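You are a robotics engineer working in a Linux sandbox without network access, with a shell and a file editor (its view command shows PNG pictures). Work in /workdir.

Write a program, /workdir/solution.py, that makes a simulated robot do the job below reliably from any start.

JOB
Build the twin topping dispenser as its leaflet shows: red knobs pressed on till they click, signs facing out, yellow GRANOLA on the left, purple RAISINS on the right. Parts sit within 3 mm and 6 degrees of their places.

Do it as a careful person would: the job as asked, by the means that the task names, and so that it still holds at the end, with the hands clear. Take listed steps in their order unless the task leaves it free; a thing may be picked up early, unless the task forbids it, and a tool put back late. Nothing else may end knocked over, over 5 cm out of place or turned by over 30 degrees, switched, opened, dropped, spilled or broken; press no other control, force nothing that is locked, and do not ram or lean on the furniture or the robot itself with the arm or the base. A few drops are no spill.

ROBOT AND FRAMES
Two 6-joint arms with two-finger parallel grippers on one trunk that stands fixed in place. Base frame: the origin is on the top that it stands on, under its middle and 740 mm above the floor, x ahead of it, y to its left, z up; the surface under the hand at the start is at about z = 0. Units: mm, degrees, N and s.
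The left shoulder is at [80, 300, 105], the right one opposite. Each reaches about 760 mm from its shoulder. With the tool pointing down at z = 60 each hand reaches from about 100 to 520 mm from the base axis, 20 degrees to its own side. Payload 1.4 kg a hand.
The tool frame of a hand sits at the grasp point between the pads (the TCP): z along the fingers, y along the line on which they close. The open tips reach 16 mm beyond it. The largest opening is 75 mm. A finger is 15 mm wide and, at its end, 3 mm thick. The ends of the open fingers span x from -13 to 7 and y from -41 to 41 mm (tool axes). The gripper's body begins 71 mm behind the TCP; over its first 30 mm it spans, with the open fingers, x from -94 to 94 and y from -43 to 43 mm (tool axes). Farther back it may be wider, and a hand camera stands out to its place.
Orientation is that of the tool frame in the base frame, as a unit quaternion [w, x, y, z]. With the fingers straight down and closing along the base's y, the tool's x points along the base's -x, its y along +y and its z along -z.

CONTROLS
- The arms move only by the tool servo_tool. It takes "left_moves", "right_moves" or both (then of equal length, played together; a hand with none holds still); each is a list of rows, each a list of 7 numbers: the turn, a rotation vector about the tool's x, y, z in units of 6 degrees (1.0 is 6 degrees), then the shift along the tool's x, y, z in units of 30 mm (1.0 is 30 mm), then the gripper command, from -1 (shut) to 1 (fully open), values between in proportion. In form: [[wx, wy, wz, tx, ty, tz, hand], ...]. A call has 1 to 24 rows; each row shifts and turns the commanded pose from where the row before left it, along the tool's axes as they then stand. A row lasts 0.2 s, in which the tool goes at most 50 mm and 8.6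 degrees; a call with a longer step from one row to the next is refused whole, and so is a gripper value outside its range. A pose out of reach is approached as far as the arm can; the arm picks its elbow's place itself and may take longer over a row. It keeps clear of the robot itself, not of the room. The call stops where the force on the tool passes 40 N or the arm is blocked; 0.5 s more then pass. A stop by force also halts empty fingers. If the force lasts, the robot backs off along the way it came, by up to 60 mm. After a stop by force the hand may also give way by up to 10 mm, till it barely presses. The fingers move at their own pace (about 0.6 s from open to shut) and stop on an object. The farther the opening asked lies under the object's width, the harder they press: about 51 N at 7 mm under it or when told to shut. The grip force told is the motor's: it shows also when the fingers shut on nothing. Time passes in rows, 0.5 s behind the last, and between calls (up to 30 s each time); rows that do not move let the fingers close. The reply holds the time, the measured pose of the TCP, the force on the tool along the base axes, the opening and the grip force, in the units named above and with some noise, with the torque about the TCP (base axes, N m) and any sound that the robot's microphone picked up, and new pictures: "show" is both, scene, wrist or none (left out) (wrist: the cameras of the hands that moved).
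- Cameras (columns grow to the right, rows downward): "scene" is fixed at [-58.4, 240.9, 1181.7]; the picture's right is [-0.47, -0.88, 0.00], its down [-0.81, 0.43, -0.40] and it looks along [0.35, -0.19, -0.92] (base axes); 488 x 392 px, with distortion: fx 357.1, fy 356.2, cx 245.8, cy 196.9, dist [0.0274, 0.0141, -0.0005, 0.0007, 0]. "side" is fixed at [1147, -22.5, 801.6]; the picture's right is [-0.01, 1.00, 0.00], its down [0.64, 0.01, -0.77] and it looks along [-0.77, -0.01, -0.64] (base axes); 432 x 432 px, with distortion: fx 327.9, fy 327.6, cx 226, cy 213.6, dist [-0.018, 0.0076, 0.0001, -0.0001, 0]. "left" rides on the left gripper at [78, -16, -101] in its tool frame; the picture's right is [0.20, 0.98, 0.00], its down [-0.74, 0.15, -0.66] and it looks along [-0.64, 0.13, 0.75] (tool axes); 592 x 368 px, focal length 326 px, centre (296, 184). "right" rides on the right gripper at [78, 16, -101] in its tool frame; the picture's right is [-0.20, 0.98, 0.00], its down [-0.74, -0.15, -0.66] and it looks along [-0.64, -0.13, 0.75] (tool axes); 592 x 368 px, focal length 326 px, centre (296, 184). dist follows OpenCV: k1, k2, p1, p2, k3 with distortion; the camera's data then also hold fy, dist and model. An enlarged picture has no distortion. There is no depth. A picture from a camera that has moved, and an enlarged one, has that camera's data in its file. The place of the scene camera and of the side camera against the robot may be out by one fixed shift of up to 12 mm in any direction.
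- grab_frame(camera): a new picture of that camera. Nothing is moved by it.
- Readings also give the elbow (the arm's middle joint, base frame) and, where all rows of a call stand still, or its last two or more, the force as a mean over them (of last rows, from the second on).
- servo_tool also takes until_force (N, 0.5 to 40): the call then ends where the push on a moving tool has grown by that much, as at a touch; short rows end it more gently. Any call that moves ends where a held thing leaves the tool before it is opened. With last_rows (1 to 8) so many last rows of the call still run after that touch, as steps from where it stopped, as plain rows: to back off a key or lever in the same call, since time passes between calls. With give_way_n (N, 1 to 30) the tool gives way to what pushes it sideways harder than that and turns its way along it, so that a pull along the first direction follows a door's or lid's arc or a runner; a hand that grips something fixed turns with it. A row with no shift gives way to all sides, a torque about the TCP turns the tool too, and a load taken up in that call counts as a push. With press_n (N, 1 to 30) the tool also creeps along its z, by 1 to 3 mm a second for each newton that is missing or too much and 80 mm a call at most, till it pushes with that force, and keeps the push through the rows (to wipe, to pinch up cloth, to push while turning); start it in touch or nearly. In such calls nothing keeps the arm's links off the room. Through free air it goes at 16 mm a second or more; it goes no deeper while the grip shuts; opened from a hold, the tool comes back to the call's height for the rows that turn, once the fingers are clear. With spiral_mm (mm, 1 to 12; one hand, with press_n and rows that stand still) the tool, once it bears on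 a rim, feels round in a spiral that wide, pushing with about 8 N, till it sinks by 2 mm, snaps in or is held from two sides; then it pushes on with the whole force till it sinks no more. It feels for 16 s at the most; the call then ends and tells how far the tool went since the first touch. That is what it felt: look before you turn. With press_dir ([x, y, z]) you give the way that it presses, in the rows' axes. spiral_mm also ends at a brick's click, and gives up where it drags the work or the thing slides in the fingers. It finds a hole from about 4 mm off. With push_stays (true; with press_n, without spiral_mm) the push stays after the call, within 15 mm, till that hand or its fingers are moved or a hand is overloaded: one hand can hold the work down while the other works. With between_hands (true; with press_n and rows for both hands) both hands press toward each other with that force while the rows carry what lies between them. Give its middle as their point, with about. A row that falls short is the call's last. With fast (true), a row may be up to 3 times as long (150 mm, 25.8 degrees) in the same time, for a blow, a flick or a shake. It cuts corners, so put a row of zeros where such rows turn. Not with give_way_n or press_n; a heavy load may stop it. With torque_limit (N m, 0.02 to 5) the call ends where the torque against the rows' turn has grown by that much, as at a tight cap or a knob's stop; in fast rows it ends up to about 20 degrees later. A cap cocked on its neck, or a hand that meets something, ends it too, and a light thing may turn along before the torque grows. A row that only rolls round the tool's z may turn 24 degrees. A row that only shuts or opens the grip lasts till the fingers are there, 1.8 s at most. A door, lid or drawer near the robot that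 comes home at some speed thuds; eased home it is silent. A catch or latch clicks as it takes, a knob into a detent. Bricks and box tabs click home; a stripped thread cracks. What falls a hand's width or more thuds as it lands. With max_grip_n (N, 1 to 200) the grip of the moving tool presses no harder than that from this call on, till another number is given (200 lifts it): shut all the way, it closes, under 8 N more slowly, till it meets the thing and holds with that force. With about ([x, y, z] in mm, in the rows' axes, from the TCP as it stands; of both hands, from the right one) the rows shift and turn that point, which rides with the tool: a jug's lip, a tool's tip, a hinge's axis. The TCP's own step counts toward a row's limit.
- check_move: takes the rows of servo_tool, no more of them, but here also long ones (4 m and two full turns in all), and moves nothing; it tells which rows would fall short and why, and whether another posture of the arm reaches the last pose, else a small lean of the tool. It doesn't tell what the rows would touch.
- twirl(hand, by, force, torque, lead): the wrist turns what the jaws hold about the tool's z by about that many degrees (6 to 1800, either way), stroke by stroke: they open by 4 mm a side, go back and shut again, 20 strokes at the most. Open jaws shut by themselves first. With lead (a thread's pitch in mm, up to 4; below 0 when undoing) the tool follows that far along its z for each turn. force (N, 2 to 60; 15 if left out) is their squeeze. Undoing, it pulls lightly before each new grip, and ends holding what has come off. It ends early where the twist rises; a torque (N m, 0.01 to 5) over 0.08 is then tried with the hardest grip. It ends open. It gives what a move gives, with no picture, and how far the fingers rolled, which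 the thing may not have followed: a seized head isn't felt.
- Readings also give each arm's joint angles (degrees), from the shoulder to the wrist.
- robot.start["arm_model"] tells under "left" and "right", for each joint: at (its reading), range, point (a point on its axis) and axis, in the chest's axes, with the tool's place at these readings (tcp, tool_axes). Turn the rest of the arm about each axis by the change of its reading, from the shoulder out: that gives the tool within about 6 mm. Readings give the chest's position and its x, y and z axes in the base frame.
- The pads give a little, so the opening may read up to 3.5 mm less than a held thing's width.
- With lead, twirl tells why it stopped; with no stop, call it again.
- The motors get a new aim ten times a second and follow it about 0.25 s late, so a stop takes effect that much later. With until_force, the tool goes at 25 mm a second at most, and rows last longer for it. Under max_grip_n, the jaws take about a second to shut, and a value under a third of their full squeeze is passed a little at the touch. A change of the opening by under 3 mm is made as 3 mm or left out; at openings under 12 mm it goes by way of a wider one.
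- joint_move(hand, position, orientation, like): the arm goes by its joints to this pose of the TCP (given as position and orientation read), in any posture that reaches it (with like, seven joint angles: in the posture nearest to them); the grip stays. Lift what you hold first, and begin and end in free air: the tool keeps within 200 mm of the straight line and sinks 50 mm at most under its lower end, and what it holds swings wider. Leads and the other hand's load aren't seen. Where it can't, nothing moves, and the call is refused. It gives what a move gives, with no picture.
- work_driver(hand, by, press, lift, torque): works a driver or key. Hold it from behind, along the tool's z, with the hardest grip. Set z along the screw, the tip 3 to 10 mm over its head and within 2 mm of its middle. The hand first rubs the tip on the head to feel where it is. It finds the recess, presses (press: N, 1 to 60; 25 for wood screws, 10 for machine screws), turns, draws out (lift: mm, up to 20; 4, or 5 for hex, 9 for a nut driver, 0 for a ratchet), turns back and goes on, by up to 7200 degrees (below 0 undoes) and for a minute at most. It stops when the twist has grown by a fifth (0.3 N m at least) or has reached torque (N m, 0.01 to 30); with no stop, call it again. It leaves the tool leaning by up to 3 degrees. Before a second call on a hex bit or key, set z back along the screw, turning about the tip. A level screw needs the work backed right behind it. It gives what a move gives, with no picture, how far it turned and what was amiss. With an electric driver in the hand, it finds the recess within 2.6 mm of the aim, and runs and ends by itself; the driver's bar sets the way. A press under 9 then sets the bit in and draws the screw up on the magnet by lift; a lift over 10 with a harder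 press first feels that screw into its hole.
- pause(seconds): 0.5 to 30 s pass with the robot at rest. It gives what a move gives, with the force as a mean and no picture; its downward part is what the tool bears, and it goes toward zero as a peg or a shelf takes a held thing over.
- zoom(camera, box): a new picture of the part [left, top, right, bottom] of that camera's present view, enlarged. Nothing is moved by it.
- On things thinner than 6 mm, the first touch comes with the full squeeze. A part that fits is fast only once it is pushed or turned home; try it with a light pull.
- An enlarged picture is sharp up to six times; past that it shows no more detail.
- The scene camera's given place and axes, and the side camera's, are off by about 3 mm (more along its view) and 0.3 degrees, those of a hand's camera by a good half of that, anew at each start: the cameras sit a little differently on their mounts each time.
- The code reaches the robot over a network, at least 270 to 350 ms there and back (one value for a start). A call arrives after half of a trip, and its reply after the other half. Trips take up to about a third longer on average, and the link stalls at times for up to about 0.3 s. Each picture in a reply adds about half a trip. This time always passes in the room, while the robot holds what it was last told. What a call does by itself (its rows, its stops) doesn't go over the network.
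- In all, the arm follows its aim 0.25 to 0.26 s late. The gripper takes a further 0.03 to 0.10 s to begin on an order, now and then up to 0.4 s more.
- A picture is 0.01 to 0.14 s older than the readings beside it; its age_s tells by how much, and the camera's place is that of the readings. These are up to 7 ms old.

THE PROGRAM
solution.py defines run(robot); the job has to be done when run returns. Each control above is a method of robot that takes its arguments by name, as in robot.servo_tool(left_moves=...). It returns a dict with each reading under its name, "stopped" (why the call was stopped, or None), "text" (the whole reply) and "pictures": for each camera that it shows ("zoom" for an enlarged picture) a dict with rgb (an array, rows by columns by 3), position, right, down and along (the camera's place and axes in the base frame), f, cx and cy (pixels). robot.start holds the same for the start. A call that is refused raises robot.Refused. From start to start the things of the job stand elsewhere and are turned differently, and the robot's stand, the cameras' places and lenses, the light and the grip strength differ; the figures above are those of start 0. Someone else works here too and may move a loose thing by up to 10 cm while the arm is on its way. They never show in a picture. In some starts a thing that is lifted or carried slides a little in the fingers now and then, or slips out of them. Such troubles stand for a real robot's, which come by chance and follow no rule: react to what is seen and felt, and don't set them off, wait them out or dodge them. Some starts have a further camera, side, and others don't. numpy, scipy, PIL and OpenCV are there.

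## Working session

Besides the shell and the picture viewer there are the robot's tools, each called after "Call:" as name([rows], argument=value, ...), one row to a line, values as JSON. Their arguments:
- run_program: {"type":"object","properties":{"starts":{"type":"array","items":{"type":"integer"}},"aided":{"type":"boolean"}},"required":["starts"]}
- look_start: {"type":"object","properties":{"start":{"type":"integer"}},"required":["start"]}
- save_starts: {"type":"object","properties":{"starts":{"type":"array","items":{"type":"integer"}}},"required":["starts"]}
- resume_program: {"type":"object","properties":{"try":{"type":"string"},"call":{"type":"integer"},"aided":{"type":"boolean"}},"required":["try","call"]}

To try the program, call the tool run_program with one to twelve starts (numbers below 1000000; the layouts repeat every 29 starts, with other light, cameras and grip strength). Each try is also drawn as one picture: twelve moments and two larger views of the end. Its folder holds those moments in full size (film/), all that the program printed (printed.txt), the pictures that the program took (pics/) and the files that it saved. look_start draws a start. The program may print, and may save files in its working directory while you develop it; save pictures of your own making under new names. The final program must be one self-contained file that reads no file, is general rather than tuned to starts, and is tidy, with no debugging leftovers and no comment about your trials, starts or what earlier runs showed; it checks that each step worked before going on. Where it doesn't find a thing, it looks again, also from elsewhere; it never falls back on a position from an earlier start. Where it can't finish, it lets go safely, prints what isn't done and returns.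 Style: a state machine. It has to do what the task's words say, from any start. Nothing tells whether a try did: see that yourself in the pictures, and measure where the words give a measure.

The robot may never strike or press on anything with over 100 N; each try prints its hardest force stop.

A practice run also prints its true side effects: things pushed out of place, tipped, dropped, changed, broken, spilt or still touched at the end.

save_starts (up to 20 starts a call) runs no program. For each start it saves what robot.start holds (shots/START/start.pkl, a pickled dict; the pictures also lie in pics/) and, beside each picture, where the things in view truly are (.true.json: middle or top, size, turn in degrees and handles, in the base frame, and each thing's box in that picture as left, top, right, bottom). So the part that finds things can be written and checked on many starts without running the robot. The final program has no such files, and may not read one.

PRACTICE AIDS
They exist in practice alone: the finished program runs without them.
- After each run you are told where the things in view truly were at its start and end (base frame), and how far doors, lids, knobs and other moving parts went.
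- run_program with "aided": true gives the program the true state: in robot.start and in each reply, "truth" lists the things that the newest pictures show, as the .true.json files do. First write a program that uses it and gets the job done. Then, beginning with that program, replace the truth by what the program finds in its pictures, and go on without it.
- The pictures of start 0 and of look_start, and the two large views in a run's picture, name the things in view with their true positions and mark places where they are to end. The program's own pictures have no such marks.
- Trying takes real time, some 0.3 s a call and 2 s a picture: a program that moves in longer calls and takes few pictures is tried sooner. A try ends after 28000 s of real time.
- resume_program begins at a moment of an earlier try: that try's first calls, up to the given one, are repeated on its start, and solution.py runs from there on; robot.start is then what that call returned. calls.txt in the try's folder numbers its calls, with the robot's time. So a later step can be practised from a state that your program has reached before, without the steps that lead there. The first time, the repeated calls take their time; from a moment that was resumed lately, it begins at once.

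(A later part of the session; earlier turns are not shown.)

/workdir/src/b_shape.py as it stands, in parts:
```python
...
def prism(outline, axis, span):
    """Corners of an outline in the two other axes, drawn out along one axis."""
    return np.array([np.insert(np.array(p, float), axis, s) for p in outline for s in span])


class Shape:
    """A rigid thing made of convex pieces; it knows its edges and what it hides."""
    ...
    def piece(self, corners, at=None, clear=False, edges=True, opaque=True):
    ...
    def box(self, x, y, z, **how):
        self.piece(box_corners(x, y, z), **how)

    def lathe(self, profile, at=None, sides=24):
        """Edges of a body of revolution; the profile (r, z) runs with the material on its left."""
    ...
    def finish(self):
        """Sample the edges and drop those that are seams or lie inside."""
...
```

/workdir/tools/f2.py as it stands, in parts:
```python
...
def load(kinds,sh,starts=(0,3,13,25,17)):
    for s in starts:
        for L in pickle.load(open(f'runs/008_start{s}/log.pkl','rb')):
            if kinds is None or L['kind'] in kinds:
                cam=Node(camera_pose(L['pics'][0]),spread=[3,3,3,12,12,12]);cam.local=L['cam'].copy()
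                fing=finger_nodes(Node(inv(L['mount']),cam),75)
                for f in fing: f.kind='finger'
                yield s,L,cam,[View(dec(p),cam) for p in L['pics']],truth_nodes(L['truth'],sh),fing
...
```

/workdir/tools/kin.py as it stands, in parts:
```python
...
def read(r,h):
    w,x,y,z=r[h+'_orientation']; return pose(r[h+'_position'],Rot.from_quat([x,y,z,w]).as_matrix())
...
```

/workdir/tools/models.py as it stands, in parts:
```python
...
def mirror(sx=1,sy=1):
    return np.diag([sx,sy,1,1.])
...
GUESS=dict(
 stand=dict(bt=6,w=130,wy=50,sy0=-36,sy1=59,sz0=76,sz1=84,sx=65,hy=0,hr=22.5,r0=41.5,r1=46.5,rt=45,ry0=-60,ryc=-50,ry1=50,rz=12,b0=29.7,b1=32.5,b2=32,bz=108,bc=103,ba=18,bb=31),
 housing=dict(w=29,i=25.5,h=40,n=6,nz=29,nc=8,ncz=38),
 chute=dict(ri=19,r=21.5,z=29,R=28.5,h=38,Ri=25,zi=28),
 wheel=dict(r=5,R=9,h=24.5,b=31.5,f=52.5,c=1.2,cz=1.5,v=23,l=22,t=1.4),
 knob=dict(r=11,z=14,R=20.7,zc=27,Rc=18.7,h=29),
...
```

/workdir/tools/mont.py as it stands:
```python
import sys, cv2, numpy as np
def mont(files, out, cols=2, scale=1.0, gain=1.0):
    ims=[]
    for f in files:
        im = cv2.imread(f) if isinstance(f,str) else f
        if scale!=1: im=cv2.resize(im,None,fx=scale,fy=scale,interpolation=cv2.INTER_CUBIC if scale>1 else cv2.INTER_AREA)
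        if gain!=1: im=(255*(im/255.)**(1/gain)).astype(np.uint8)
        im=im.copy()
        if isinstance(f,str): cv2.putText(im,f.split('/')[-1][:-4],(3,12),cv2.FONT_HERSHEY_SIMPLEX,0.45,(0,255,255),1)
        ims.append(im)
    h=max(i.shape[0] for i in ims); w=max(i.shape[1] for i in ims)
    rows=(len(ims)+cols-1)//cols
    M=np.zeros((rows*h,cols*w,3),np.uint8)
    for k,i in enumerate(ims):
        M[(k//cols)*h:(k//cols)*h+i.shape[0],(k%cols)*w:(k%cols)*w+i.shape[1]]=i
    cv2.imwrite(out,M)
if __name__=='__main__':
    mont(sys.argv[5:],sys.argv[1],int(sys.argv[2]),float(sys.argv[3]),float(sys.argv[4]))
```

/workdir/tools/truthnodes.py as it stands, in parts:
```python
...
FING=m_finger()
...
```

```bash
cd /workdir; cat tools/models.py tools/lib.py tools/truthnodes.py tools/f2.py; cat tools/dims.json
```

```text
def four(): return [turn(Z,90*k) for k in range(4)]
def mirror(sx=1,sy=1):
    return np.diag([sx,sy,1,1.])
def m_stand(p):
    s=Shape()
    s.box((-130,130),(-78,78),(0,p['bt']))
    s.box((-p['w'],p['w']),(p['wy'],p['sy1']),(p['bt'],p['sz0']))
    s.box((-p['w'],p['w']),(p['sy0'],p['sy1']),(p['sz0'],p['sz1']))
    for sx in (-1,1):
        at=shift(sx*p['sx'],p['hy'],0)
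        s.lathe([(p['hr']+1,p['sz1']),(p['hr'],p['sz1']),(p['hr'],p['sz0'])],at)
        for m in (mirror(1),mirror(-1)):
            s.piece(prism([(p['r0'],p['ry1']),(p['r1'],p['ry1']),(p['r1'],p['ry0']),(p['rt'],p['ry0']),(p['r0'],p['ryc'])],2,(p['bt'],p['rz'])),at@m)
            for q in four():
                s.piece(prism([(p['b0'],p['sz1']),(p['b1'],p['sz1']),(p['b1'],p['bz']),(p['b2'],p['bz']),(p['b0'],p['bc'])],1,(p['ba'],p['bb'])),at@q@m)
    return s
def m_housing(p):
    s=Shape();w=p['w'];i=p['i']
    for q in (np.eye(4),turn(Z,180)):
        s.box((i,w),(-w,w),(0,p['h']),at=q)
        s.box((-p['n'],p['n']),(i,w),(0,p['nz']),at=q)
        for m in (mirror(1),mirror(-1)):
            s.piece(prism([(i,0),(i,p['h']),(p['nc'],p['h']),(p['n'],p['ncz']),(p['n'],0)],1,(i,w)),q@m)
    return s
def m_chute(p):
    s=Shape()
    s.lathe([(p['ri'],0),(p['r'],0),(p['r'],p['z']),(p['R'],p['z']),(p['R'],p['h']),(p['Ri'],p['h']),(p['ri'],p['zi']),(p['ri'],0)])
    for k in range(8):
        a=np.tan(np.pi/8)
        s.piece(prism([(19.4,-19.4*a),(19.4,19.4*a),(19.8,19.8*a),(19.8,-19.8*a)],2,(0,28)),turn(Z,45*k),edges=False)
        s.piece(prism([(25.2,-25.2*a),(25.2,25.2*a),(26,26*a),(26,-26*a)],2,(30,38)),turn(Z,45*k),edges=False)
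    return s
AX=turn(X,90)
def m_wheel(p):
    s=Shape()
    r,R,h=p['r'],p['R'],p['h']
    s.lathe([(0,-p['b']),(r-p['c'],-p['b']),(r,-p['b']+p['cz']),(r,-h),(R,-h),(R,h),(r,h),(r,p['f']-p['cz']),(r-p['c'],p['f']),(0,p['f'])],AX)
    s.rod(R-.2,(-h,h),AX);s.rod(r-.2,(-p['b']+1.5,p['f']-1.5),AX)
    for k in range(6):
        s.box((R-.4,p['v']),(-p['l'],p['l']),(-p['t'],p['t']),at=turn(Y,60*k))
    return s
def m_knob(p):
    s=Shape()
    s.lathe([(0,0),(p['r'],0),(p['r'],p['z']),(p['R'],p['z']),(p['R'],p['zc']),(p['Rc'],p['h']),(0,p['h'])])
    s.rod(p['R']-.5,(p['z'],p['zc']));s.rod(p['r']-.2,(0,p['z']));s.rod(p['Rc']-.5,(p['zc'],p['h']))
    return s
def m_cover(p):
    s=Shape();w=p['w'];i=p['i']
    s.box((-w,w),(-w,w),(p['z0'],p['z1']));s.box((-i,i),(-i,i),(0,p['z0']))
    s.lathe([(p['r']+1,p['z1']),(p['r'],p['z1']),(p['r'],p['zc']),(p['rc'],p['h']),(0,p['h'])])
    s.rod(p['r']-.2,(p['z1'],p['zc']))
    return s
def m_pan(p):
    s=Shape();w=p['w'];t=p['t'];c=p['c'];l=p['l']
    s.box((-w+t,w-t),(-l+t,l-t),(0,p['fz']))
    for m in (mirror(1,1),mirror(-1,-1)):
        s.box((w-t,w),(-l+c,l-c),(0,p['h']),at=m)
        s.box((-w+c,w-c),(l-t,l),(0,p['h']),at=m)
    for m in (mirror(1,1),mirror(-1,1),mirror(1,-1),mirror(-1,-1)):
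        s.piece(prism([(w,l-c),(w-.3*c,l-.3*c),(w-c,l),(w-c,l-t),(w-t,l-c)],2,(0,p['h'])),m,edges=False)
    s.box((-p['tw'],p['tw']),(-p['ty'],-l),(p['tz0'],p['tz1']))
    return s
def m_sign(p):
    s=Shape();s.box((-p['w'],p['w']),(-p['t'],p['t']),(0,p['h']));return s
def m_rack(p):
    s=Shape();s.box((-p['w'],p['w']),(-p['l'],p['l']),(0,p['z']))
    for y in (-26,26):
        for m in (mirror(1,1),mirror(1,-1)):
            s.piece(prism([(p['s0'],p['z']),(p['s1'],p['z']),(p['s1'],p['h']),(p['s2'],p['h']),(p['s0'],p['hc'])],0,(-p['sw'],p['sw'])),shift(0,y,0)@m)
    return s
def m_hopper(p):
    s=Shape();W=p['W'];n=p['n'];t=p['t'];f=p['f']
    for q in four():
        s.box((W-t,W),(-W,W-t),(p['z3'],p['h']),at=q,clear=True)
        s.piece(np.array([(a-d,sg*(a-d),z) for a,z in ((n,p['z2']),(W,p['z3'])) for d in (0,t) for sg in (-1,1)]),q,clear=True)
        s.box((n-t,n),(-n,n-t),(p['z1'],p['z2']),at=q,clear=True)
        s.box((p['fi'],f),(-f,p['fi']),(p['z0'],p['z1']),at=q)
        for m in (mirror(1,1),mirror(1,-1)):
            s.piece(prism([(p['l0'],p['z0']),(p['l1'],p['z0']),(p['l1'],0),(p['l2'],0),(p['l0'],p['lc'])],1,(p['la'],p['lb'])),q@m)
    s.box((-p['hw'],p['hw']),(-p['hy'],-W),(p['hz0'],p['hz1']))
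    for m in (mirror(1),mirror(-1)):
        s.box((p['hi'],p['hw']),(-p['hs'],-W),(p['hz1'],p['hz2']),at=m)
        s.box((p['hl'],p['hw']),(-p['hy'],-p['hs']),(p['hz1'],p['hz2']),at=m)
    return s
GUESS=dict(
 stand=dict(bt=6,w=130,wy=50,sy0=-36,sy1=59,sz0=76,sz1=84,sx=65,hy=0,hr=22.5,r0=41.5,r1=46.5,rt=45,ry0=-60,ryc=-50,ry1=50,rz=12,b0=29.7,b1=32.5,b2=32,bz=108,bc=103,ba=18,bb=31),
 housing=dict(w=29,i=25.5,h=40,n=6,nz=29,nc=8,ncz=38),
 chute=dict(ri=19,r=21.5,z=29,R=28.5,h=38,Ri=25,zi=28),
 wheel=dict(r=5,R=9,h=24.5,b=31.5,f=52.5,c=1.2,cz=1.5,v=23,l=22,t=1.4),
 knob=dict(r=11,z=14,R=20.7,zc=27,Rc=18.7,h=29),
 cover=dict(w=48,i=44,z0=5,z1=9,r=11,zc=29.5,rc=9.5,h=31),
 pan=dict(w=40,l=52,t=2.5,c=5,fz=2.5,h=16,tw=15,ty=73,tz0=4,tz1=22),
 sign=dict(w=25,t=2,h=36),
 rack=dict(w=33,l=42,z=4,s0=2.5,s1=7,s2=4.5,h=14,hc=11,sw=29),
 hopper=dict(W=48,n=30,t=2.5,f=33,fi=25,z0=11,z1=15,z2=32,z3=58,h=106,l0=29.7,l1=33,l2=32.3,lc=4,la=19,lb=32,hw=30,hy=56,hz0=66,hz1=70,hz2=98,hi=26,hs=54,hl=22))
import sys,os,json,pickle,time
for f in ['src/a_base.py','src/b_shape.py','src/d_vision.py','src/e_arm.py','tools/models.py','tools/truthnodes.py']:
    exec(compile(open('/workdir/'+f).read(),'/workdir/'+f,'exec'))
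sys.path.insert(0,'/workdir/tools')
from mont import mont
np.set_printoptions(precision=2,suppress=True,linewidth=170)
def loadpic(path):
    p=json.load(open(path+'.json'));p['rgb']=cv2.imread(path+'.png')[:,:,::-1].copy();return p
def draw(view,nodes,scale=1,gain=1.3,gap=3,text=None):
    im=view.rgb[:,:,::-1]
    im=(255*(im/255.)**(1/gain)).astype(np.uint8)
    im=cv2.resize(im,None,fx=scale,fy=scale,interpolation=cv2.INTER_CUBIC)
    for k,n in enumerate(nodes):
        if n.shape is None: continue
        idx=visible(view,n,nodes,gap)
        u,_=view.project(apply(n.pose,n.shape.points[idx]))
        col=[(0,0,255),(255,0,0),(0,170,0),(255,0,255),(0,200,255)][k%5]
        for a in (u+.5)*scale:
            x,y=int(a[0]),int(a[1]);im[y:y+1+(scale>1.4),x:x+1+(scale>1.4)]=col
    if text: cv2.putText(im,text,(3,14),0,0.5,(0,255,255),1)
    return im
def aim(view,nodes,reach=60,blur=4,rolls=(0,),others=None):
    """turn the camera node so that the template matches best"""
    cam=view.camera;C0=cam.local.copy();best=(-9,None)
    for roll in rolls:
        cam.local=C0@turn(Z,roll)
        px,bins=edge_template(view,nodes,others or nodes,8)
        if len(px)<5: continue
        sc,st=slide(view,px,bins,reach,blur);j,i=np.unravel_index(sc.argmax(),sc.shape)
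        if sc[j,i]>best[0]:
            m=px.mean(0);a=unit(np.append((m-view.centre)/view.f,1));b=unit(np.append((m+[st[i],st[j]]-view.centre)/view.f,1))
            best=(sc[j,i],cam.local@turn(np.degrees(cross(b,a))))
    cam.local=best[1] if best[1] is not None else C0
    return best[0]
def dimfit(items,dims,kinds,fixed=(),rounds=3,reach=4,sig=2.0,verbose=True):
    """items: list of (views,nodes); nodes have .kind"""
    for rd in range(rounds):
        shapes={k:globals()['m_'+k](dims[k]).finish() for k in {n.kind for _,ns in items for n in ns}}
        keys=[(k,a) for k in kinds for a in dims[k] if (k,a) not in fixed]
        dV={}
        for k,a in keys:
            q=dict(dims[k]);q[a]+=0.01
            dV[k,a]=(np.array(globals()['m_'+k](q).corners)-np.array(shapes[k].corners))/0.01
        H=np.eye(len(keys))/sig**2;g=np.zeros(len(keys))
        for views,nodes in items:
            for n in nodes: n.shape=shapes[n.kind]
            fit(views,nodes,(reach,3,3),gap=4)
            free=[]
            for l in [l for n in nodes for l in n.chain()]+[l for v in views for l in v.camera.chain()]:
                if l not in free: free.append(l)
            m=6*len(free);A=np.zeros((m+len(keys),)*2);b=np.zeros(m+len(keys))
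            for k,l in enumerate(free):
                A[6*k:6*k+6,6*k:6*k+6]=l.information;b[6*k:6*k+6]=-l.information@l.error()
            for v in views:
                for n in nodes:
                    if not n.measured: continue
                    idx=visible(v,n,nodes,4)
                    if len(idx)<3: continue
                    pts,px,nr,rate=edge_geometry(v,n,idx)
                    J=edge_jacobian(v,n,pts,rate,free);off,sure=edge_peaks(v,px,nr,reach+1)
                    s=n.shape;li=np.array([l[0] for l in s.lines])[s.line[idx]];lj=np.array([l[1] for l in s.lines])[s.line[idx]];t=s.along[idx][:,None]
                    D=np.zeros((len(idx),len(keys)))
                    for c,(k,a) in enumerate(keys):
                        if k==n.kind: D[:,c]=((((1-t)*dV[k,a][li]+t*dV[k,a][lj])@n.pose[:3,:3].T)*rate).sum(1)
                    J=np.c_[J,D];like=sure*np.exp(-.5*(off/(reach*.5))**2);sh=like/(.12+like.sum(1,keepdims=True))
                    w=sh.sum(1)/2;t=(sh*off).sum(1)/np.maximum(sh.sum(1),1e-9)
                    A+=J.T@(J*w[:,None]);b+=J.T@(w*t)
            S=np.linalg.solve(A[:m,:m],A[:m,m:]);H+=A[m:,m:]-A[m:,:m]@S;g+=b[m:]-S.T@b[:m]
        d=np.linalg.solve(H,g);sd=np.sqrt(np.diag(np.linalg.inv(H)))
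        for (k,a),x in zip(keys,d): dims[k][a]+=float(np.clip(x,-1,1))
    if verbose:
        for k in kinds: print(k,' '.join(f"{a}={dims[k][a]:.2f}({s:.2f},{x:+.2f})" for (kk,a),s,x in zip(keys,sd,d) if kk==k))
def loaddims():
    d={k:dict(v) for k,v in GUESS.items()}
    if os.path.exists('/workdir/tools/dims.json'):
        for k,v in json.load(open('/workdir/tools/dims.json')).items():
            d[k].update({a:x for a,x in v.items() if a in d[k]})
    return d
def savedims(d): json.dump({k:{a:round(x,2) for a,x in v.items()} for k,v in d.items()},open('/workdir/tools/dims.json','w'))
KIND={'dispenser stand':'stand','catch pan':'pan','black chute':'chute','wheel housing':'housing','paddle wheel':'wheel','clear hopper':'hopper','granola sign':'sign','raisins sign':'sign','hopper cover':'cover','red knob':'knob'}
OFF={'pan':(0,10.2,0),'wheel':(0,10.5,20.6),'hopper':(0,4,0),'sign':(0,0,4)}
def truth_nodes(truth,sh):
    out=[]
    for t in truth:
        k=KIND[t['name']];T=flat(t['centre'][0],t['centre'][1],t['yaw'])@shift(OFF.get(k,(0,0,0)))
        n=Node(T,spread=[.02,.02,.4,.4,.4,.05] if k=='stand' else [.1,.1,1,1.,1.,.3],shape=sh[k]);n.kind=k;out.append(n)
        if t['name']=='granola sign':
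            n=Node(flat(t['centre'][0],t['centre'][1],t['yaw'])@shift(0,26,0),spread=[.1,.1,1,1,1,.1],shape=sh['rack']);n.kind='rack';out.append(n)
    return out
def m_finger():
    s=Shape()
    s.piece(np.array([(7,0,16),(-13,0,16),(7,4,16),(-13,4,16),(7,0,-62),(-75,0,-55),(7,26,-62),(-75,26,-55)],float))
    s.box((-110,12),(-2,30),(-85,-60))
    return s.finish()
FING=m_finger()
def finger_nodes(tool,gap):
    a=Node(shift(0,gap/2,0),tool,shape=FING,measured=False);b=Node(shift(0,-gap/2,0)@mirror(1,-1),tool,shape=FING,measured=False)
    return [a,b]
exec(open('/workdir/tools/lib.py').read())
import glob
def dec(p): return dict(p,rgb=cv2.imdecode(p['rgb'],1))
def load(kinds,sh,starts=(0,3,13,25,17)):
    for s in starts:
        for L in pickle.load(open(f'runs/008_start{s}/log.pkl','rb')):
            if kinds is None or L['kind'] in kinds:
                cam=Node(camera_pose(L['pics'][0]),spread=[3,3,3,12,12,12]);cam.local=L['cam'].copy()
                fing=finger_nodes(Node(inv(L['mount']),cam),75)
                for f in fing: f.kind='finger'
                yield s,L,cam,[View(dec(p),cam) for p in L['pics']],truth_nodes(L['truth'],sh),fing
if __name__=='__main__':
    dims=loaddims();sh={k:globals()['m_'+k](v).finish() for k,v in dims.items()}
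    for kind in sys.argv[1:]:
        ims=[]
        for s,L,cam,vs,ns,fing in load([kind],sh):
            if len(vs)<2: continue
            fit(vs[:1],ns+fing,(6,4));fit(vs,ns+fing,(8,4,3))
            v=vs[1];im=draw(v,ns,gain=1.4,gap=4,text=f'{s}')
            if v.camera.pose[2,1]>0.3: im=im[::-1,::-1]
            ims.append(im[:,96:496] if kind!='stand' else im)
        mont(ims[:15 if kind!='stand' else 12],f'v/{kind}.png',5 if kind!='stand' else 3)
{"stand": {"bt": 10.56, "w": 130.02, "wy": 52.77, "sy0": -36.54, "sy1": 59.49, "sz0": 77.78, "sz1": 85.29, "sx": 66.03, "hy": -0.58, "hr": 23.17, "r0": 41.54, "r1": 46.98, "rt": 44.69, "ry0": -60.35, "ryc": -49.68, "ry1": 49.5, "rz": 16.14, "b0": 29.92, "b1": 32.55, "b2": 32.16, "bz": 108.0, "bc": 104.97, "ba": 18.81, "bb": 32.74}, "housing": {"w": 29, "i": 25.5, "h": 40, "n": 6, "nz": 29, "nc": 8, "ncz": 38}, "chute": {"ri": 19, "r": 21.5, "z": 29, "R": 28.5, "h": 38, "Ri": 25, "zi": 28}, "wheel": {"r": 5, "R": 9, "h": 24.5, "b": 31.5, "f": 52.5, "c": 1.2, "cz": 1.5, "v": 23, "l": 22, "t": 1.4}, "knob": {"r": 11, "z": 14, "R": 20.7, "zc": 27, "Rc": 18.7, "h": 29}, "cover": {"w": 48, "i": 44, "z0": 5, "z1": 9, "r": 11, "zc": 29.5, "rc": 9.5, "h": 31}, "pan": {"w": 40, "l": 52, "t": 2.5, "c": 5, "fz": 2.5, "h": 16, "tw": 15, "ty": 73, "tz0": 4, "tz1": 22}, "sign": {"w": 25, "t": 2, "h": 36}, "rack": {"w": 33, "l": 42, "z": 4, "s0": 2.5, "s1": 7, "s2": 4.5, "h": 14, "hc": 11, "sw": 29}, "hopper": {"W": 48, "n": 30, "t": 2.5, "f": 33, "fi": 25, "z0": 11, "z1": 15, "z2": 32, "z3": 58, "h": 106, "l0": 29.7, "l1": 33, "l2": 32.3, "lc": 4, "la": 19, "lb": 32, "hw": 30, "hy": 56, "hz0": 66, "hz1": 70, "hz2": 98, "hi": 26, "hs": 54, "hl": 22}}
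```

```bash
cd /workdir; cat tools/ex2.py tools/e5.py; ls start0/pics v runs
```

```text
import pickle,time,json
class Ex:
    def __init__(s,robot):
        s.robot=robot;s.r=robot.start;s.cmd={h:tool_of(s.r,h) for h in SIDE};s.grip={h:1 for h in SIDE};s.log=[]
        s.mount={h:inv(s.cmd[h])@camera_pose(s.r['pictures'][h]) for h in SIDE if h in s.r['pictures']}
    def send(s,h,Ts,**kw):
        ps=[];P=s.cmd[h]
        for T in Ts:
            d,a=apart(P,T);n=int(max(d/45,a/8.3))+1;ps+=[blend(P,T,k/n) for k in range(1,n+1)];P=T
        rows=rows_to(s.cmd[h],ps,s.grip[h]);s.cmd[h]=P
        for k in range(0,len(rows),24):
            s.r=s.robot.servo_tool(**{h+'_moves':rows[k:k+24]},**kw)
            if s.r['stopped']: print('STOP',s.r['stopped'])
        return s.r
    def goq(s,h,*qs):
        q0=inverse(h,s.cmd[h]);Ts=[]
        for q in qs:
            n=int(np.abs(q-q0).max()/5)+1;Ts+=[forward(h,q0+(q-q0)*k/n) for k in range(1,n+1)];q0=q
        return s.send(h,Ts+[Ts[-1]])
    def high(s,h,q1=None,then=None):
        q=inverse(h,s.cmd[h]);a=np.array([q[0],-10,85,60,0,0.]);b=a.copy();b[0]=a[0] if q1 is None else q1
        s.goq(h,a,b,*([] if then is None else [then]))
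    def view_q(s,h,tgt,dist,az,el,leafy):
        al=-np.array([np.cos(np.radians(el))*np.cos(np.radians(az)),np.cos(np.radians(el))*np.sin(np.radians(az)),np.sin(np.radians(el))])
        ri=unit(cross(al,Z));B=axes_pose(np.array(tgt)-al*dist,ri,cross(al,ri),al)
        T=np.array([B@turn(Z,roll)@turn(X,-15)@inv(s.mount[h]) for roll in range(0,360,10)])
        q=inverse(h,T);m=leeway(q);F=frames(h,np.nan_to_num(q))
        ok=(m>3)&(T[:,2,3]>140)&(F[:,4,2,3]>190)&~((T[:,0,3]>470)&(abs(T[:,1,3]-leafy)<280)&(T[:,2,3]<320))&(SIDE[h]*T[:,1,3]>-120)&(SIDE[h]*F[:,4,1,3]>-60)&(F[:,4,0,3]>130)&(np.hypot(F[:,4,0,3]-60,F[:,4,1,3]-300*SIDE[h])>210)
        if ok.any(): return q[np.argmax(np.where(ok,np.minimum(m,25)-abs(q[:,5])/20,-99))]
def run(robot):
    e=Ex(robot);sh={k:globals()['m_'+k](v).finish() for k,v in DIMS.items()}
    truth=robot.start['truth'];rng=np.random.default_rng(int(truth[0]['centre'][0]))
    leafy=[t for t in truth if t['name']=='granola sign'][0]['centre'][1]
    for h in SIDE: e.high(h,SIDE[h]*50)
    for h in SIDE:
        mine=[t for t in truth if t['centre'][1]*SIDE[h]>-100]
        for t in mine+[t for t in mine if t['name']=='dispenser stand']*3:
            kind=KIND[t['name']]
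            for el in (rng.uniform(12,25),rng.uniform(35,85)):
                q=None
                for k in range(60):
                    q=e.view_q(h,t['centre'],rng.uniform(250,550),rng.uniform(0,360),el,leafy)
                    if q is not None: break
                if q is None: continue
                e.high(h,q[0],q)
                p=robot.grab_frame(camera=h)['pictures'][h]
                tool=Node(camera_pose(p)@inv(e.mount[h]),spread=[3,3,3,8,8,8]);cam=Node(camera_pose(p),spread=[3,3,3,12,12,12])
                fing=finger_nodes(Node(inv(e.mount[h]),cam),75);ns=truth_nodes(truth,sh);v=View(p,cam)
                aim(v,ns,60,4,(-6,-4,-2,0,2,4,6),ns+fing);fit([v],ns+fing,(10,6,4))
                ps=[p]
                spots=[(t['centre'],0.5*norm(t['size']))] if kind!='stand' else [(apply(ns[0].pose,c),75) for c in ((-80,0,60),(80,0,60),(0,-50,20))]
                for c,rad in spots:
                    u,d=v.project(np.array(c,float));b=v.f*rad/d;a=b*592/368
                    box=[int(max(0,u[0]-a)),int(max(0,u[1]-b)),int(min(592,u[0]+a)),int(min(368,u[1]+b))]
                    if box[2]-box[0]>20 and box[3]-box[1]>20: ps.append(robot.zoom(camera=h,box=box)['pictures']['zoom'])
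                ps=[dict(p,rgb=cv2.imencode('.png',p['rgb'])[1]) for p in ps]
                e.log.append(dict(h=h,kind=kind,pics=ps,r={k:x for k,x in e.r.items() if k!='pictures'},cmd=e.cmd[h],mount=e.mount[h],cam=cam.local,truth=truth,target=t))
        e.high(h,SIDE[h]*50)
        pickle.dump(e.log,open('log.pkl','wb'))
runs:
003_start0
004_start0
005_start0
006_start0
007_start0
007_start13
007_start23
007_start25
008_start0
008_start13
008_start17
008_start25
008_start3
008_start8

start0/pics:
000_left.json
000_left.png
000_right.json
000_right.png
000_scene.json
000_scene.png
000_side.json
000_side.png

v:
a.png
b.png
c.png
chute.png
cover.png
d.png
hopper.png
knob.png
pan.png
stand.png
```

View /workdir/start0/pics/000_scene.png

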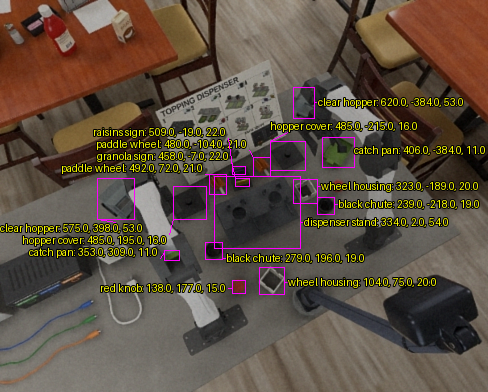

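View /workdir/v/stand.png

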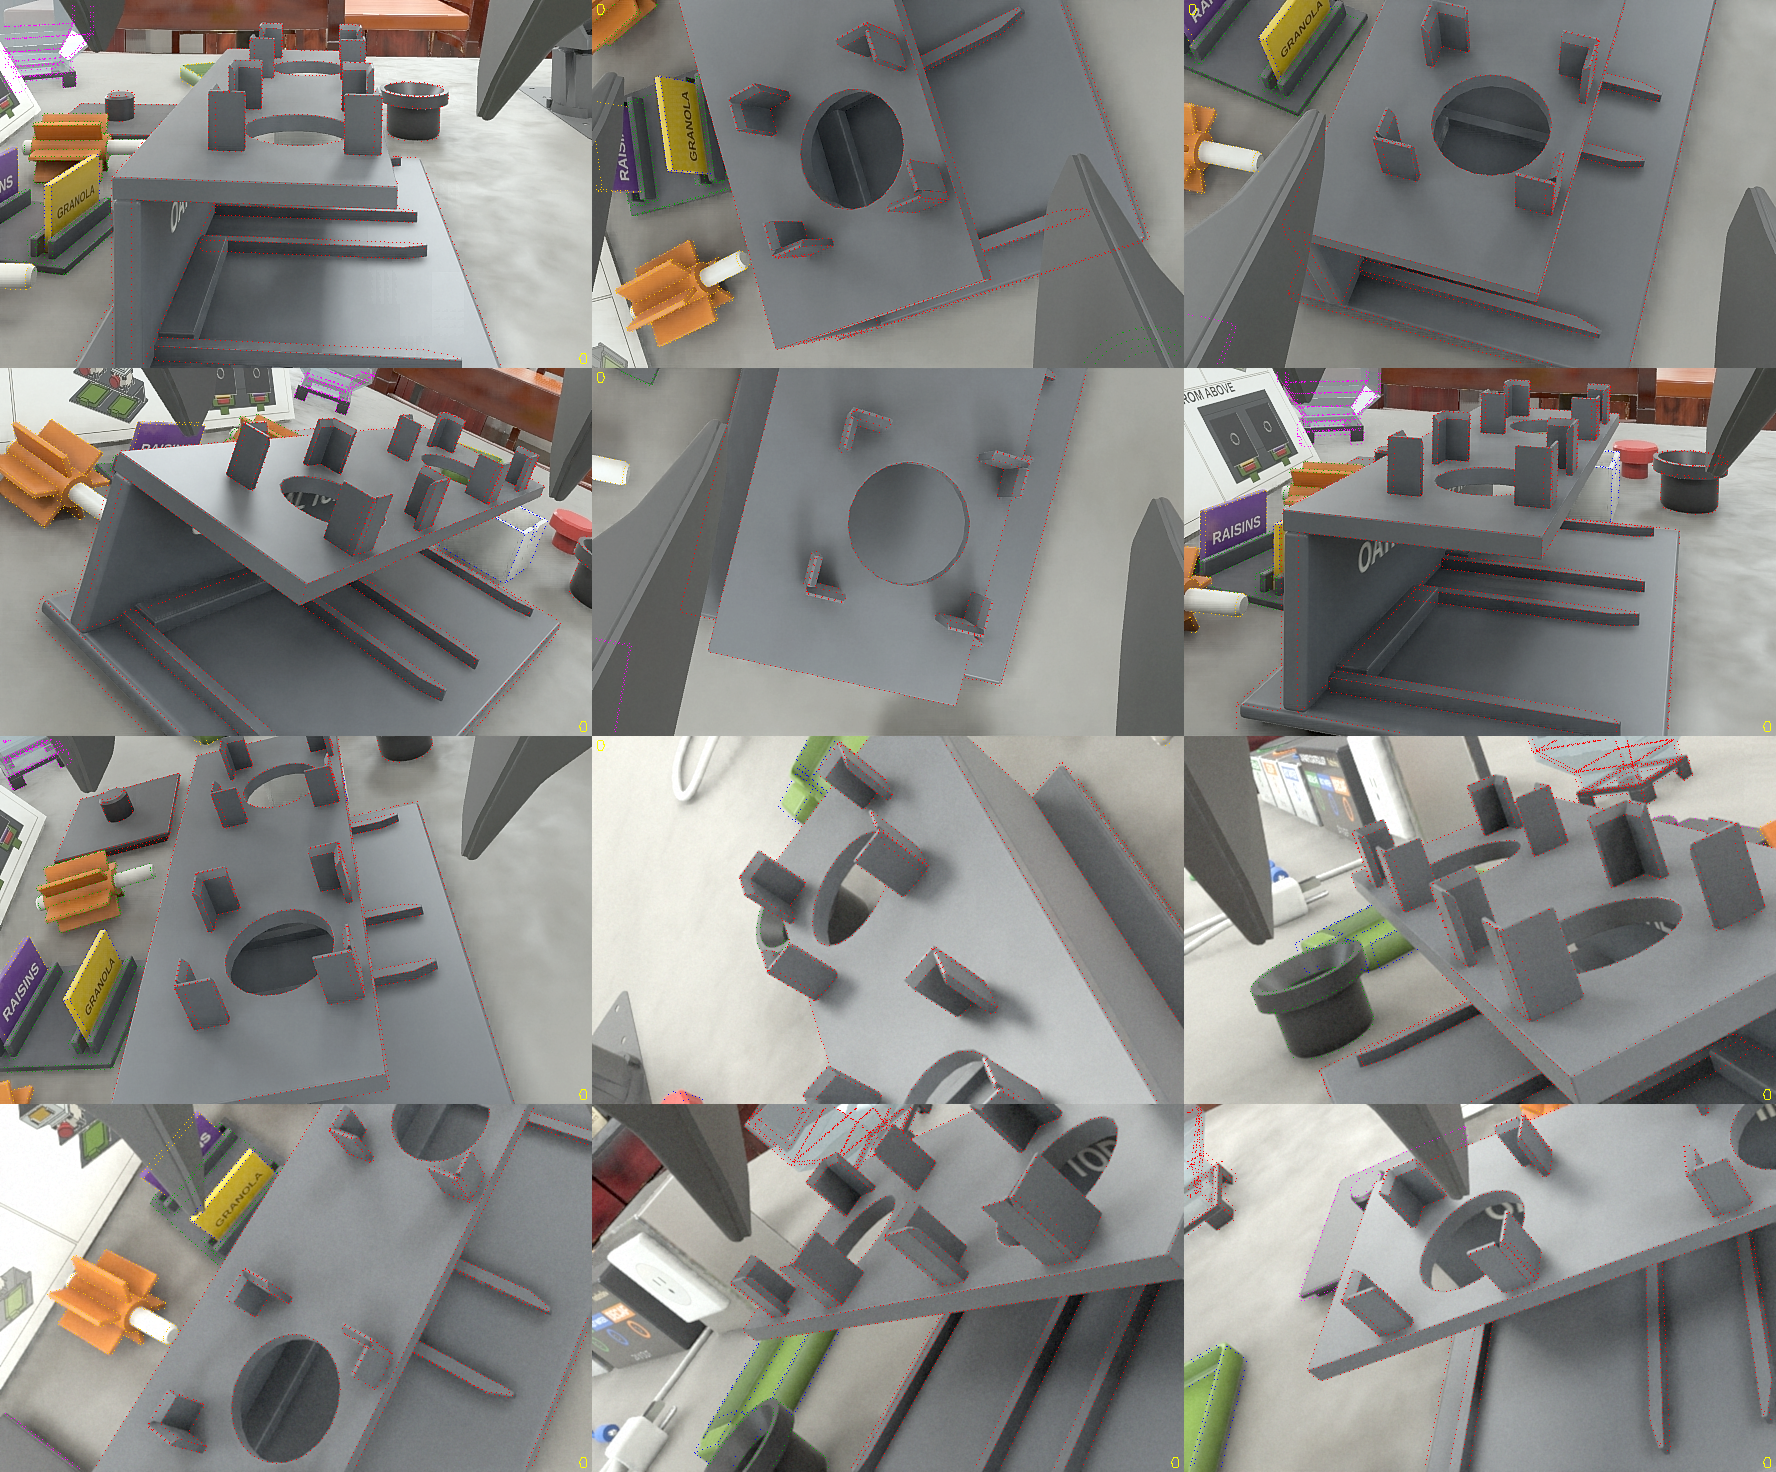

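View /workdir/v/pan.png

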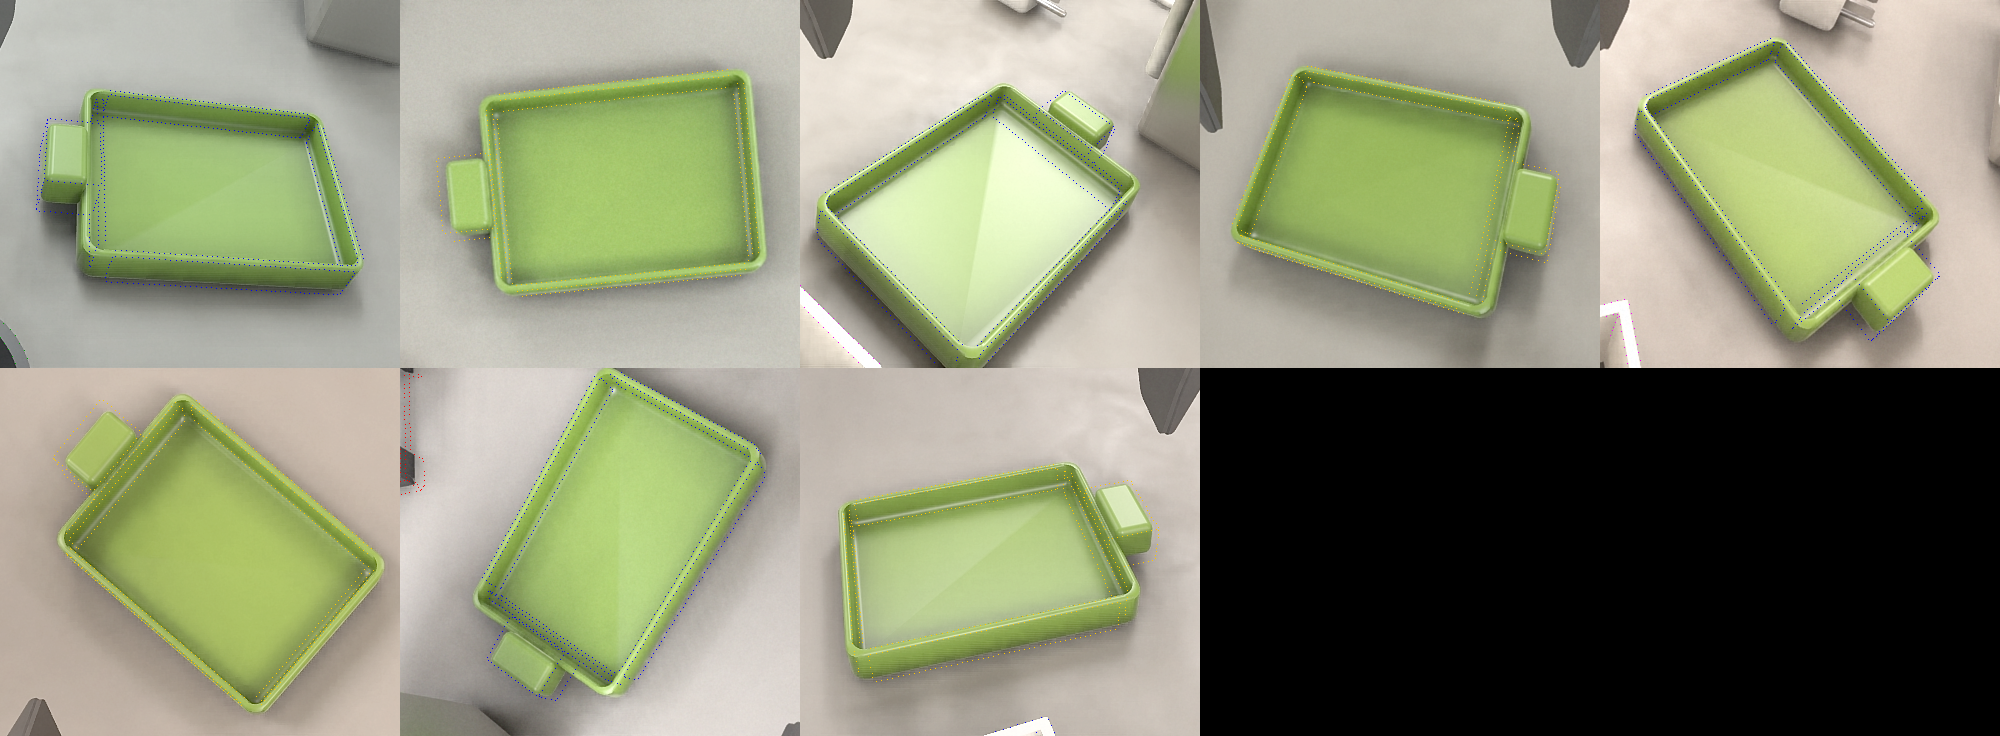

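View /workdir/v/cover.png

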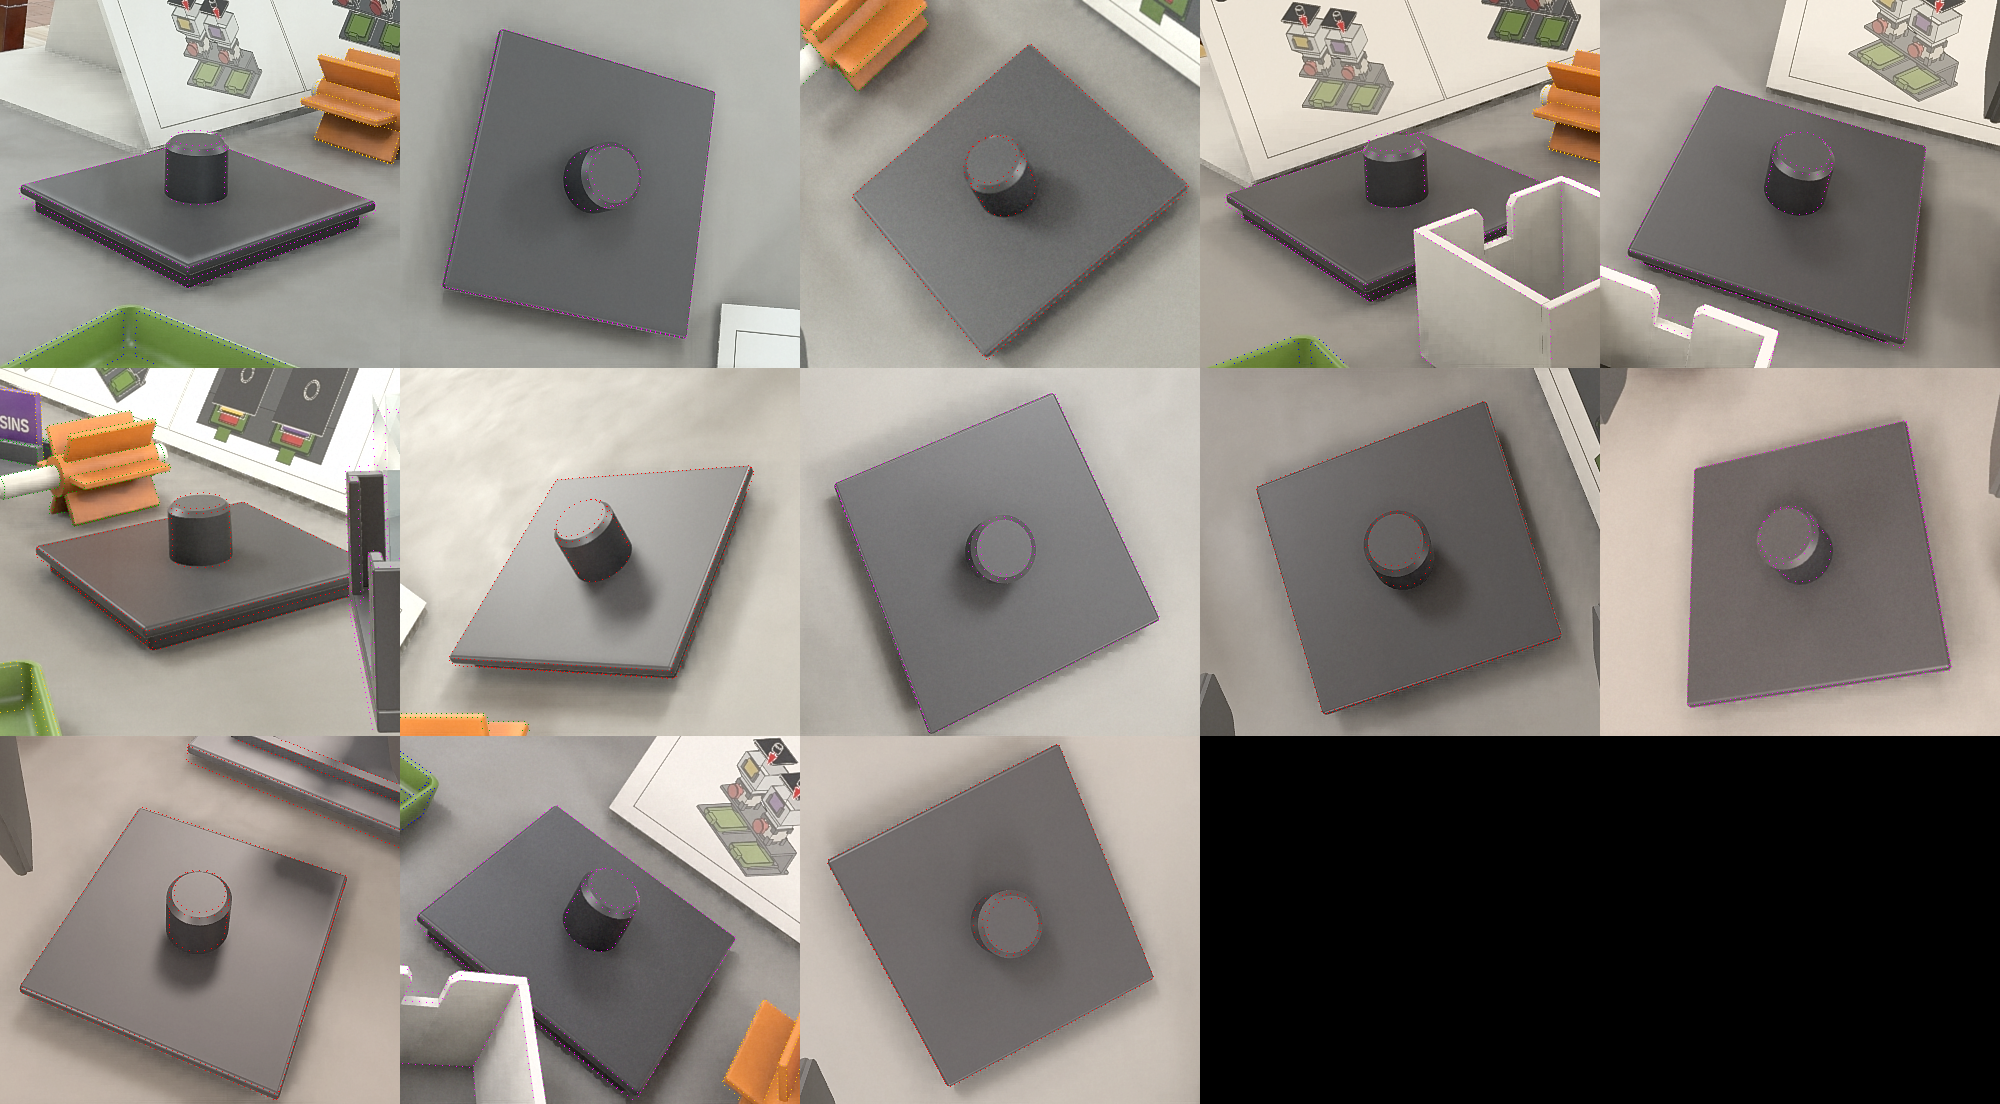

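```bash
cd /workdir; python - <<'E'
import re
s=open('tools/models.py').read()
s=s.replace("""    s.box((-130,130),(-78,78),(0,p['bt']))
    s.box((-p['w'],p['w']),(p['wy'],p['sy1']),(p['bt'],p['sz0']))""","""    s.box((-p['bw'],p['bw']),(-p['bl'],p['bl']),(0,p['bt']))
    s.box((-p['ww'],p['ww']),(p['wy'],p['wy1']),(p['bt'],p['sz0']))""")
s=s.replace("""        for m in (mirror(1),mirror(-1)):
            s.piece(prism([(p['r0']""","""        s.box((-p['r0'],p['r0']),(p['k0'],p['k1']),(p['bt'],p['rz']),at=at)
        for m in (mirror(1),mirror(-1)):
            s.piece(prism([(p['r0']""")
s=s.replace("stand=dict(bt=6,","stand=dict(bw=130,bl=78,ww=128,wy1=58,k0=42,k1=47,bt=6,")
s=s.replace("""    s.lathe([(0,0),(p['r'],0),(p['r'],p['z']),(p['R'],p['z']),(p['R'],p['zc']),(p['Rc'],p['h']),(0,p['h'])])""","""    s.lathe([(0,0),(p['r'],0),(p['r'],p['z']),(p['R'],p['z']),(p['R'],p['zc']),(p['Rc'],p['h']),(0,p['h'])])""")
s=s.replace("pan=dict(w=40,l=52,t=2.5,c=5,fz=2.5,h=16,tw=15,ty=73,tz0=4,tz1=22)","pan=dict(w=40,l=54,t=2.5,c=5,fz=2.5,h=18,tw=14,ty=71,tz0=4,tz1=20)")
s=s.replace("z2=32,z3=58,h=106","z2=28,z3=52,h=106").replace("hz0=66,hz1=70,hz2=98","hz0=60,hz1=64,hz2=92")
s+='''
def m_finger(p=None):
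    s=Shape()
    s.piece(np.array([(7,0,16),(-13,0,16),(7,4,16),(-13,4,16),(7,0,-62),(-75,0,-55),(7,26,-62),(-75,26,-55)],float))
    s.box((-110,12),(-2,30),(-85,-60))
    return s
GUESS['finger']={}
'''
open('tools/models.py','w').write(s)
t=open('tools/truthnodes.py').read()
t=re.sub(r"def m_finger\(\):.*?FING=m_finger\(\)","FING=m_finger().finish()",t,flags=re.S).replace("'pan':(0,10.2,0)","'pan':(0,8.5,0)")
open('tools/truthnodes.py','w').write(t)
import json
d=json.load(open('tools/dims.json'));json.dump({'stand':d['stand']},open('tools/dims.json','w'))
E
python - <<'E'
exec(open('/workdir/tools/lib.py').read())
S=pickle.load(open('runs/006_start0/shots.pkl','rb'));print(type(S),len(S)); print(list(S)[:80] if isinstance(S,dict) else S[0].keys())
E
ls runs/006_start0 | tr '\n' ' '
```

```text
<class 'dict'> 63
['stand0', 'standR0', 'standF0', 'stand1', 'standR1', 'standF1', 'stand2', 'standR2', 'standF2', 'stand3', 'standR3', 'standF3', 'wheel0', 'sign0', 'cover0', 'wheel1', 'sign1', 'cover1', 'wheel2', 'sign2', 'cover2', 'wheel3', 'sign3', 'cover3', 'hous0', 'chute0', 'knob0', 'hous1', 'chute1', 'knob1', 'hous2', 'chute2', 'knob2', 'pan0', 'pan1', 'pan2', 'hop0', 'hop1', 'hop2', 'hop3', 'hopL0', 'hopL1', 'hopL2', 'grip1', 'gript1', 'grips1', 'gripw1', 'grip2', 'gript2', 'grips2', 'gripw2', 'grip3', 'gript3', 'grips3', 'gripw3', 'grip4', 'gript4', 'grips4', 'gripw4', 'grip5', 'gript5', 'grips5', 'gripw5']
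calls.txt chute0.png chute1.png chute2.png cover0.png cover1.png cover2.png cover3.png film film.png grip1.png grip2.png grip3.png grip4.png grip5.png grips1.png grips2.png grips3.png grips4.png grips5.png gript1.png gript2.png gript3.png gript4.png gript5.png gripw1.png gripw2.png gripw3.png gripw4.png gripw5.png hop0.png hop1.png hop2.png hop3.png hopL0.png hopL1.png hopL2.png hous0.png hous1.png hous2.png knob0.png knob1.png knob2.png pan0.png pan1.png pan2.png pics printed.txt shots.pkl sign0.png sign1.png sign2.png sign3.png solution.py stand0.png stand1.png stand2.png stand3.png standF0.png standF1.png standF2.png standF3.png standR0.png standR1.png standR2.png standR3.png wheel0.png wheel1.png wheel2.png wheel3.png 
```

```bash
cd /workdir; R=runs/006_start0; python tools/mont.py v/a.png 3 0.9 1.4 $R/pan0.png $R/pan1.png $R/pan2.png $R/knob0.png $R/knob1.png $R/knob2.png $R/hop0.png $R/hop1.png $R/hop2.png $R/hopL0.png $R/hopL1.png $R/hop3.png
```

```text
(no output)
```

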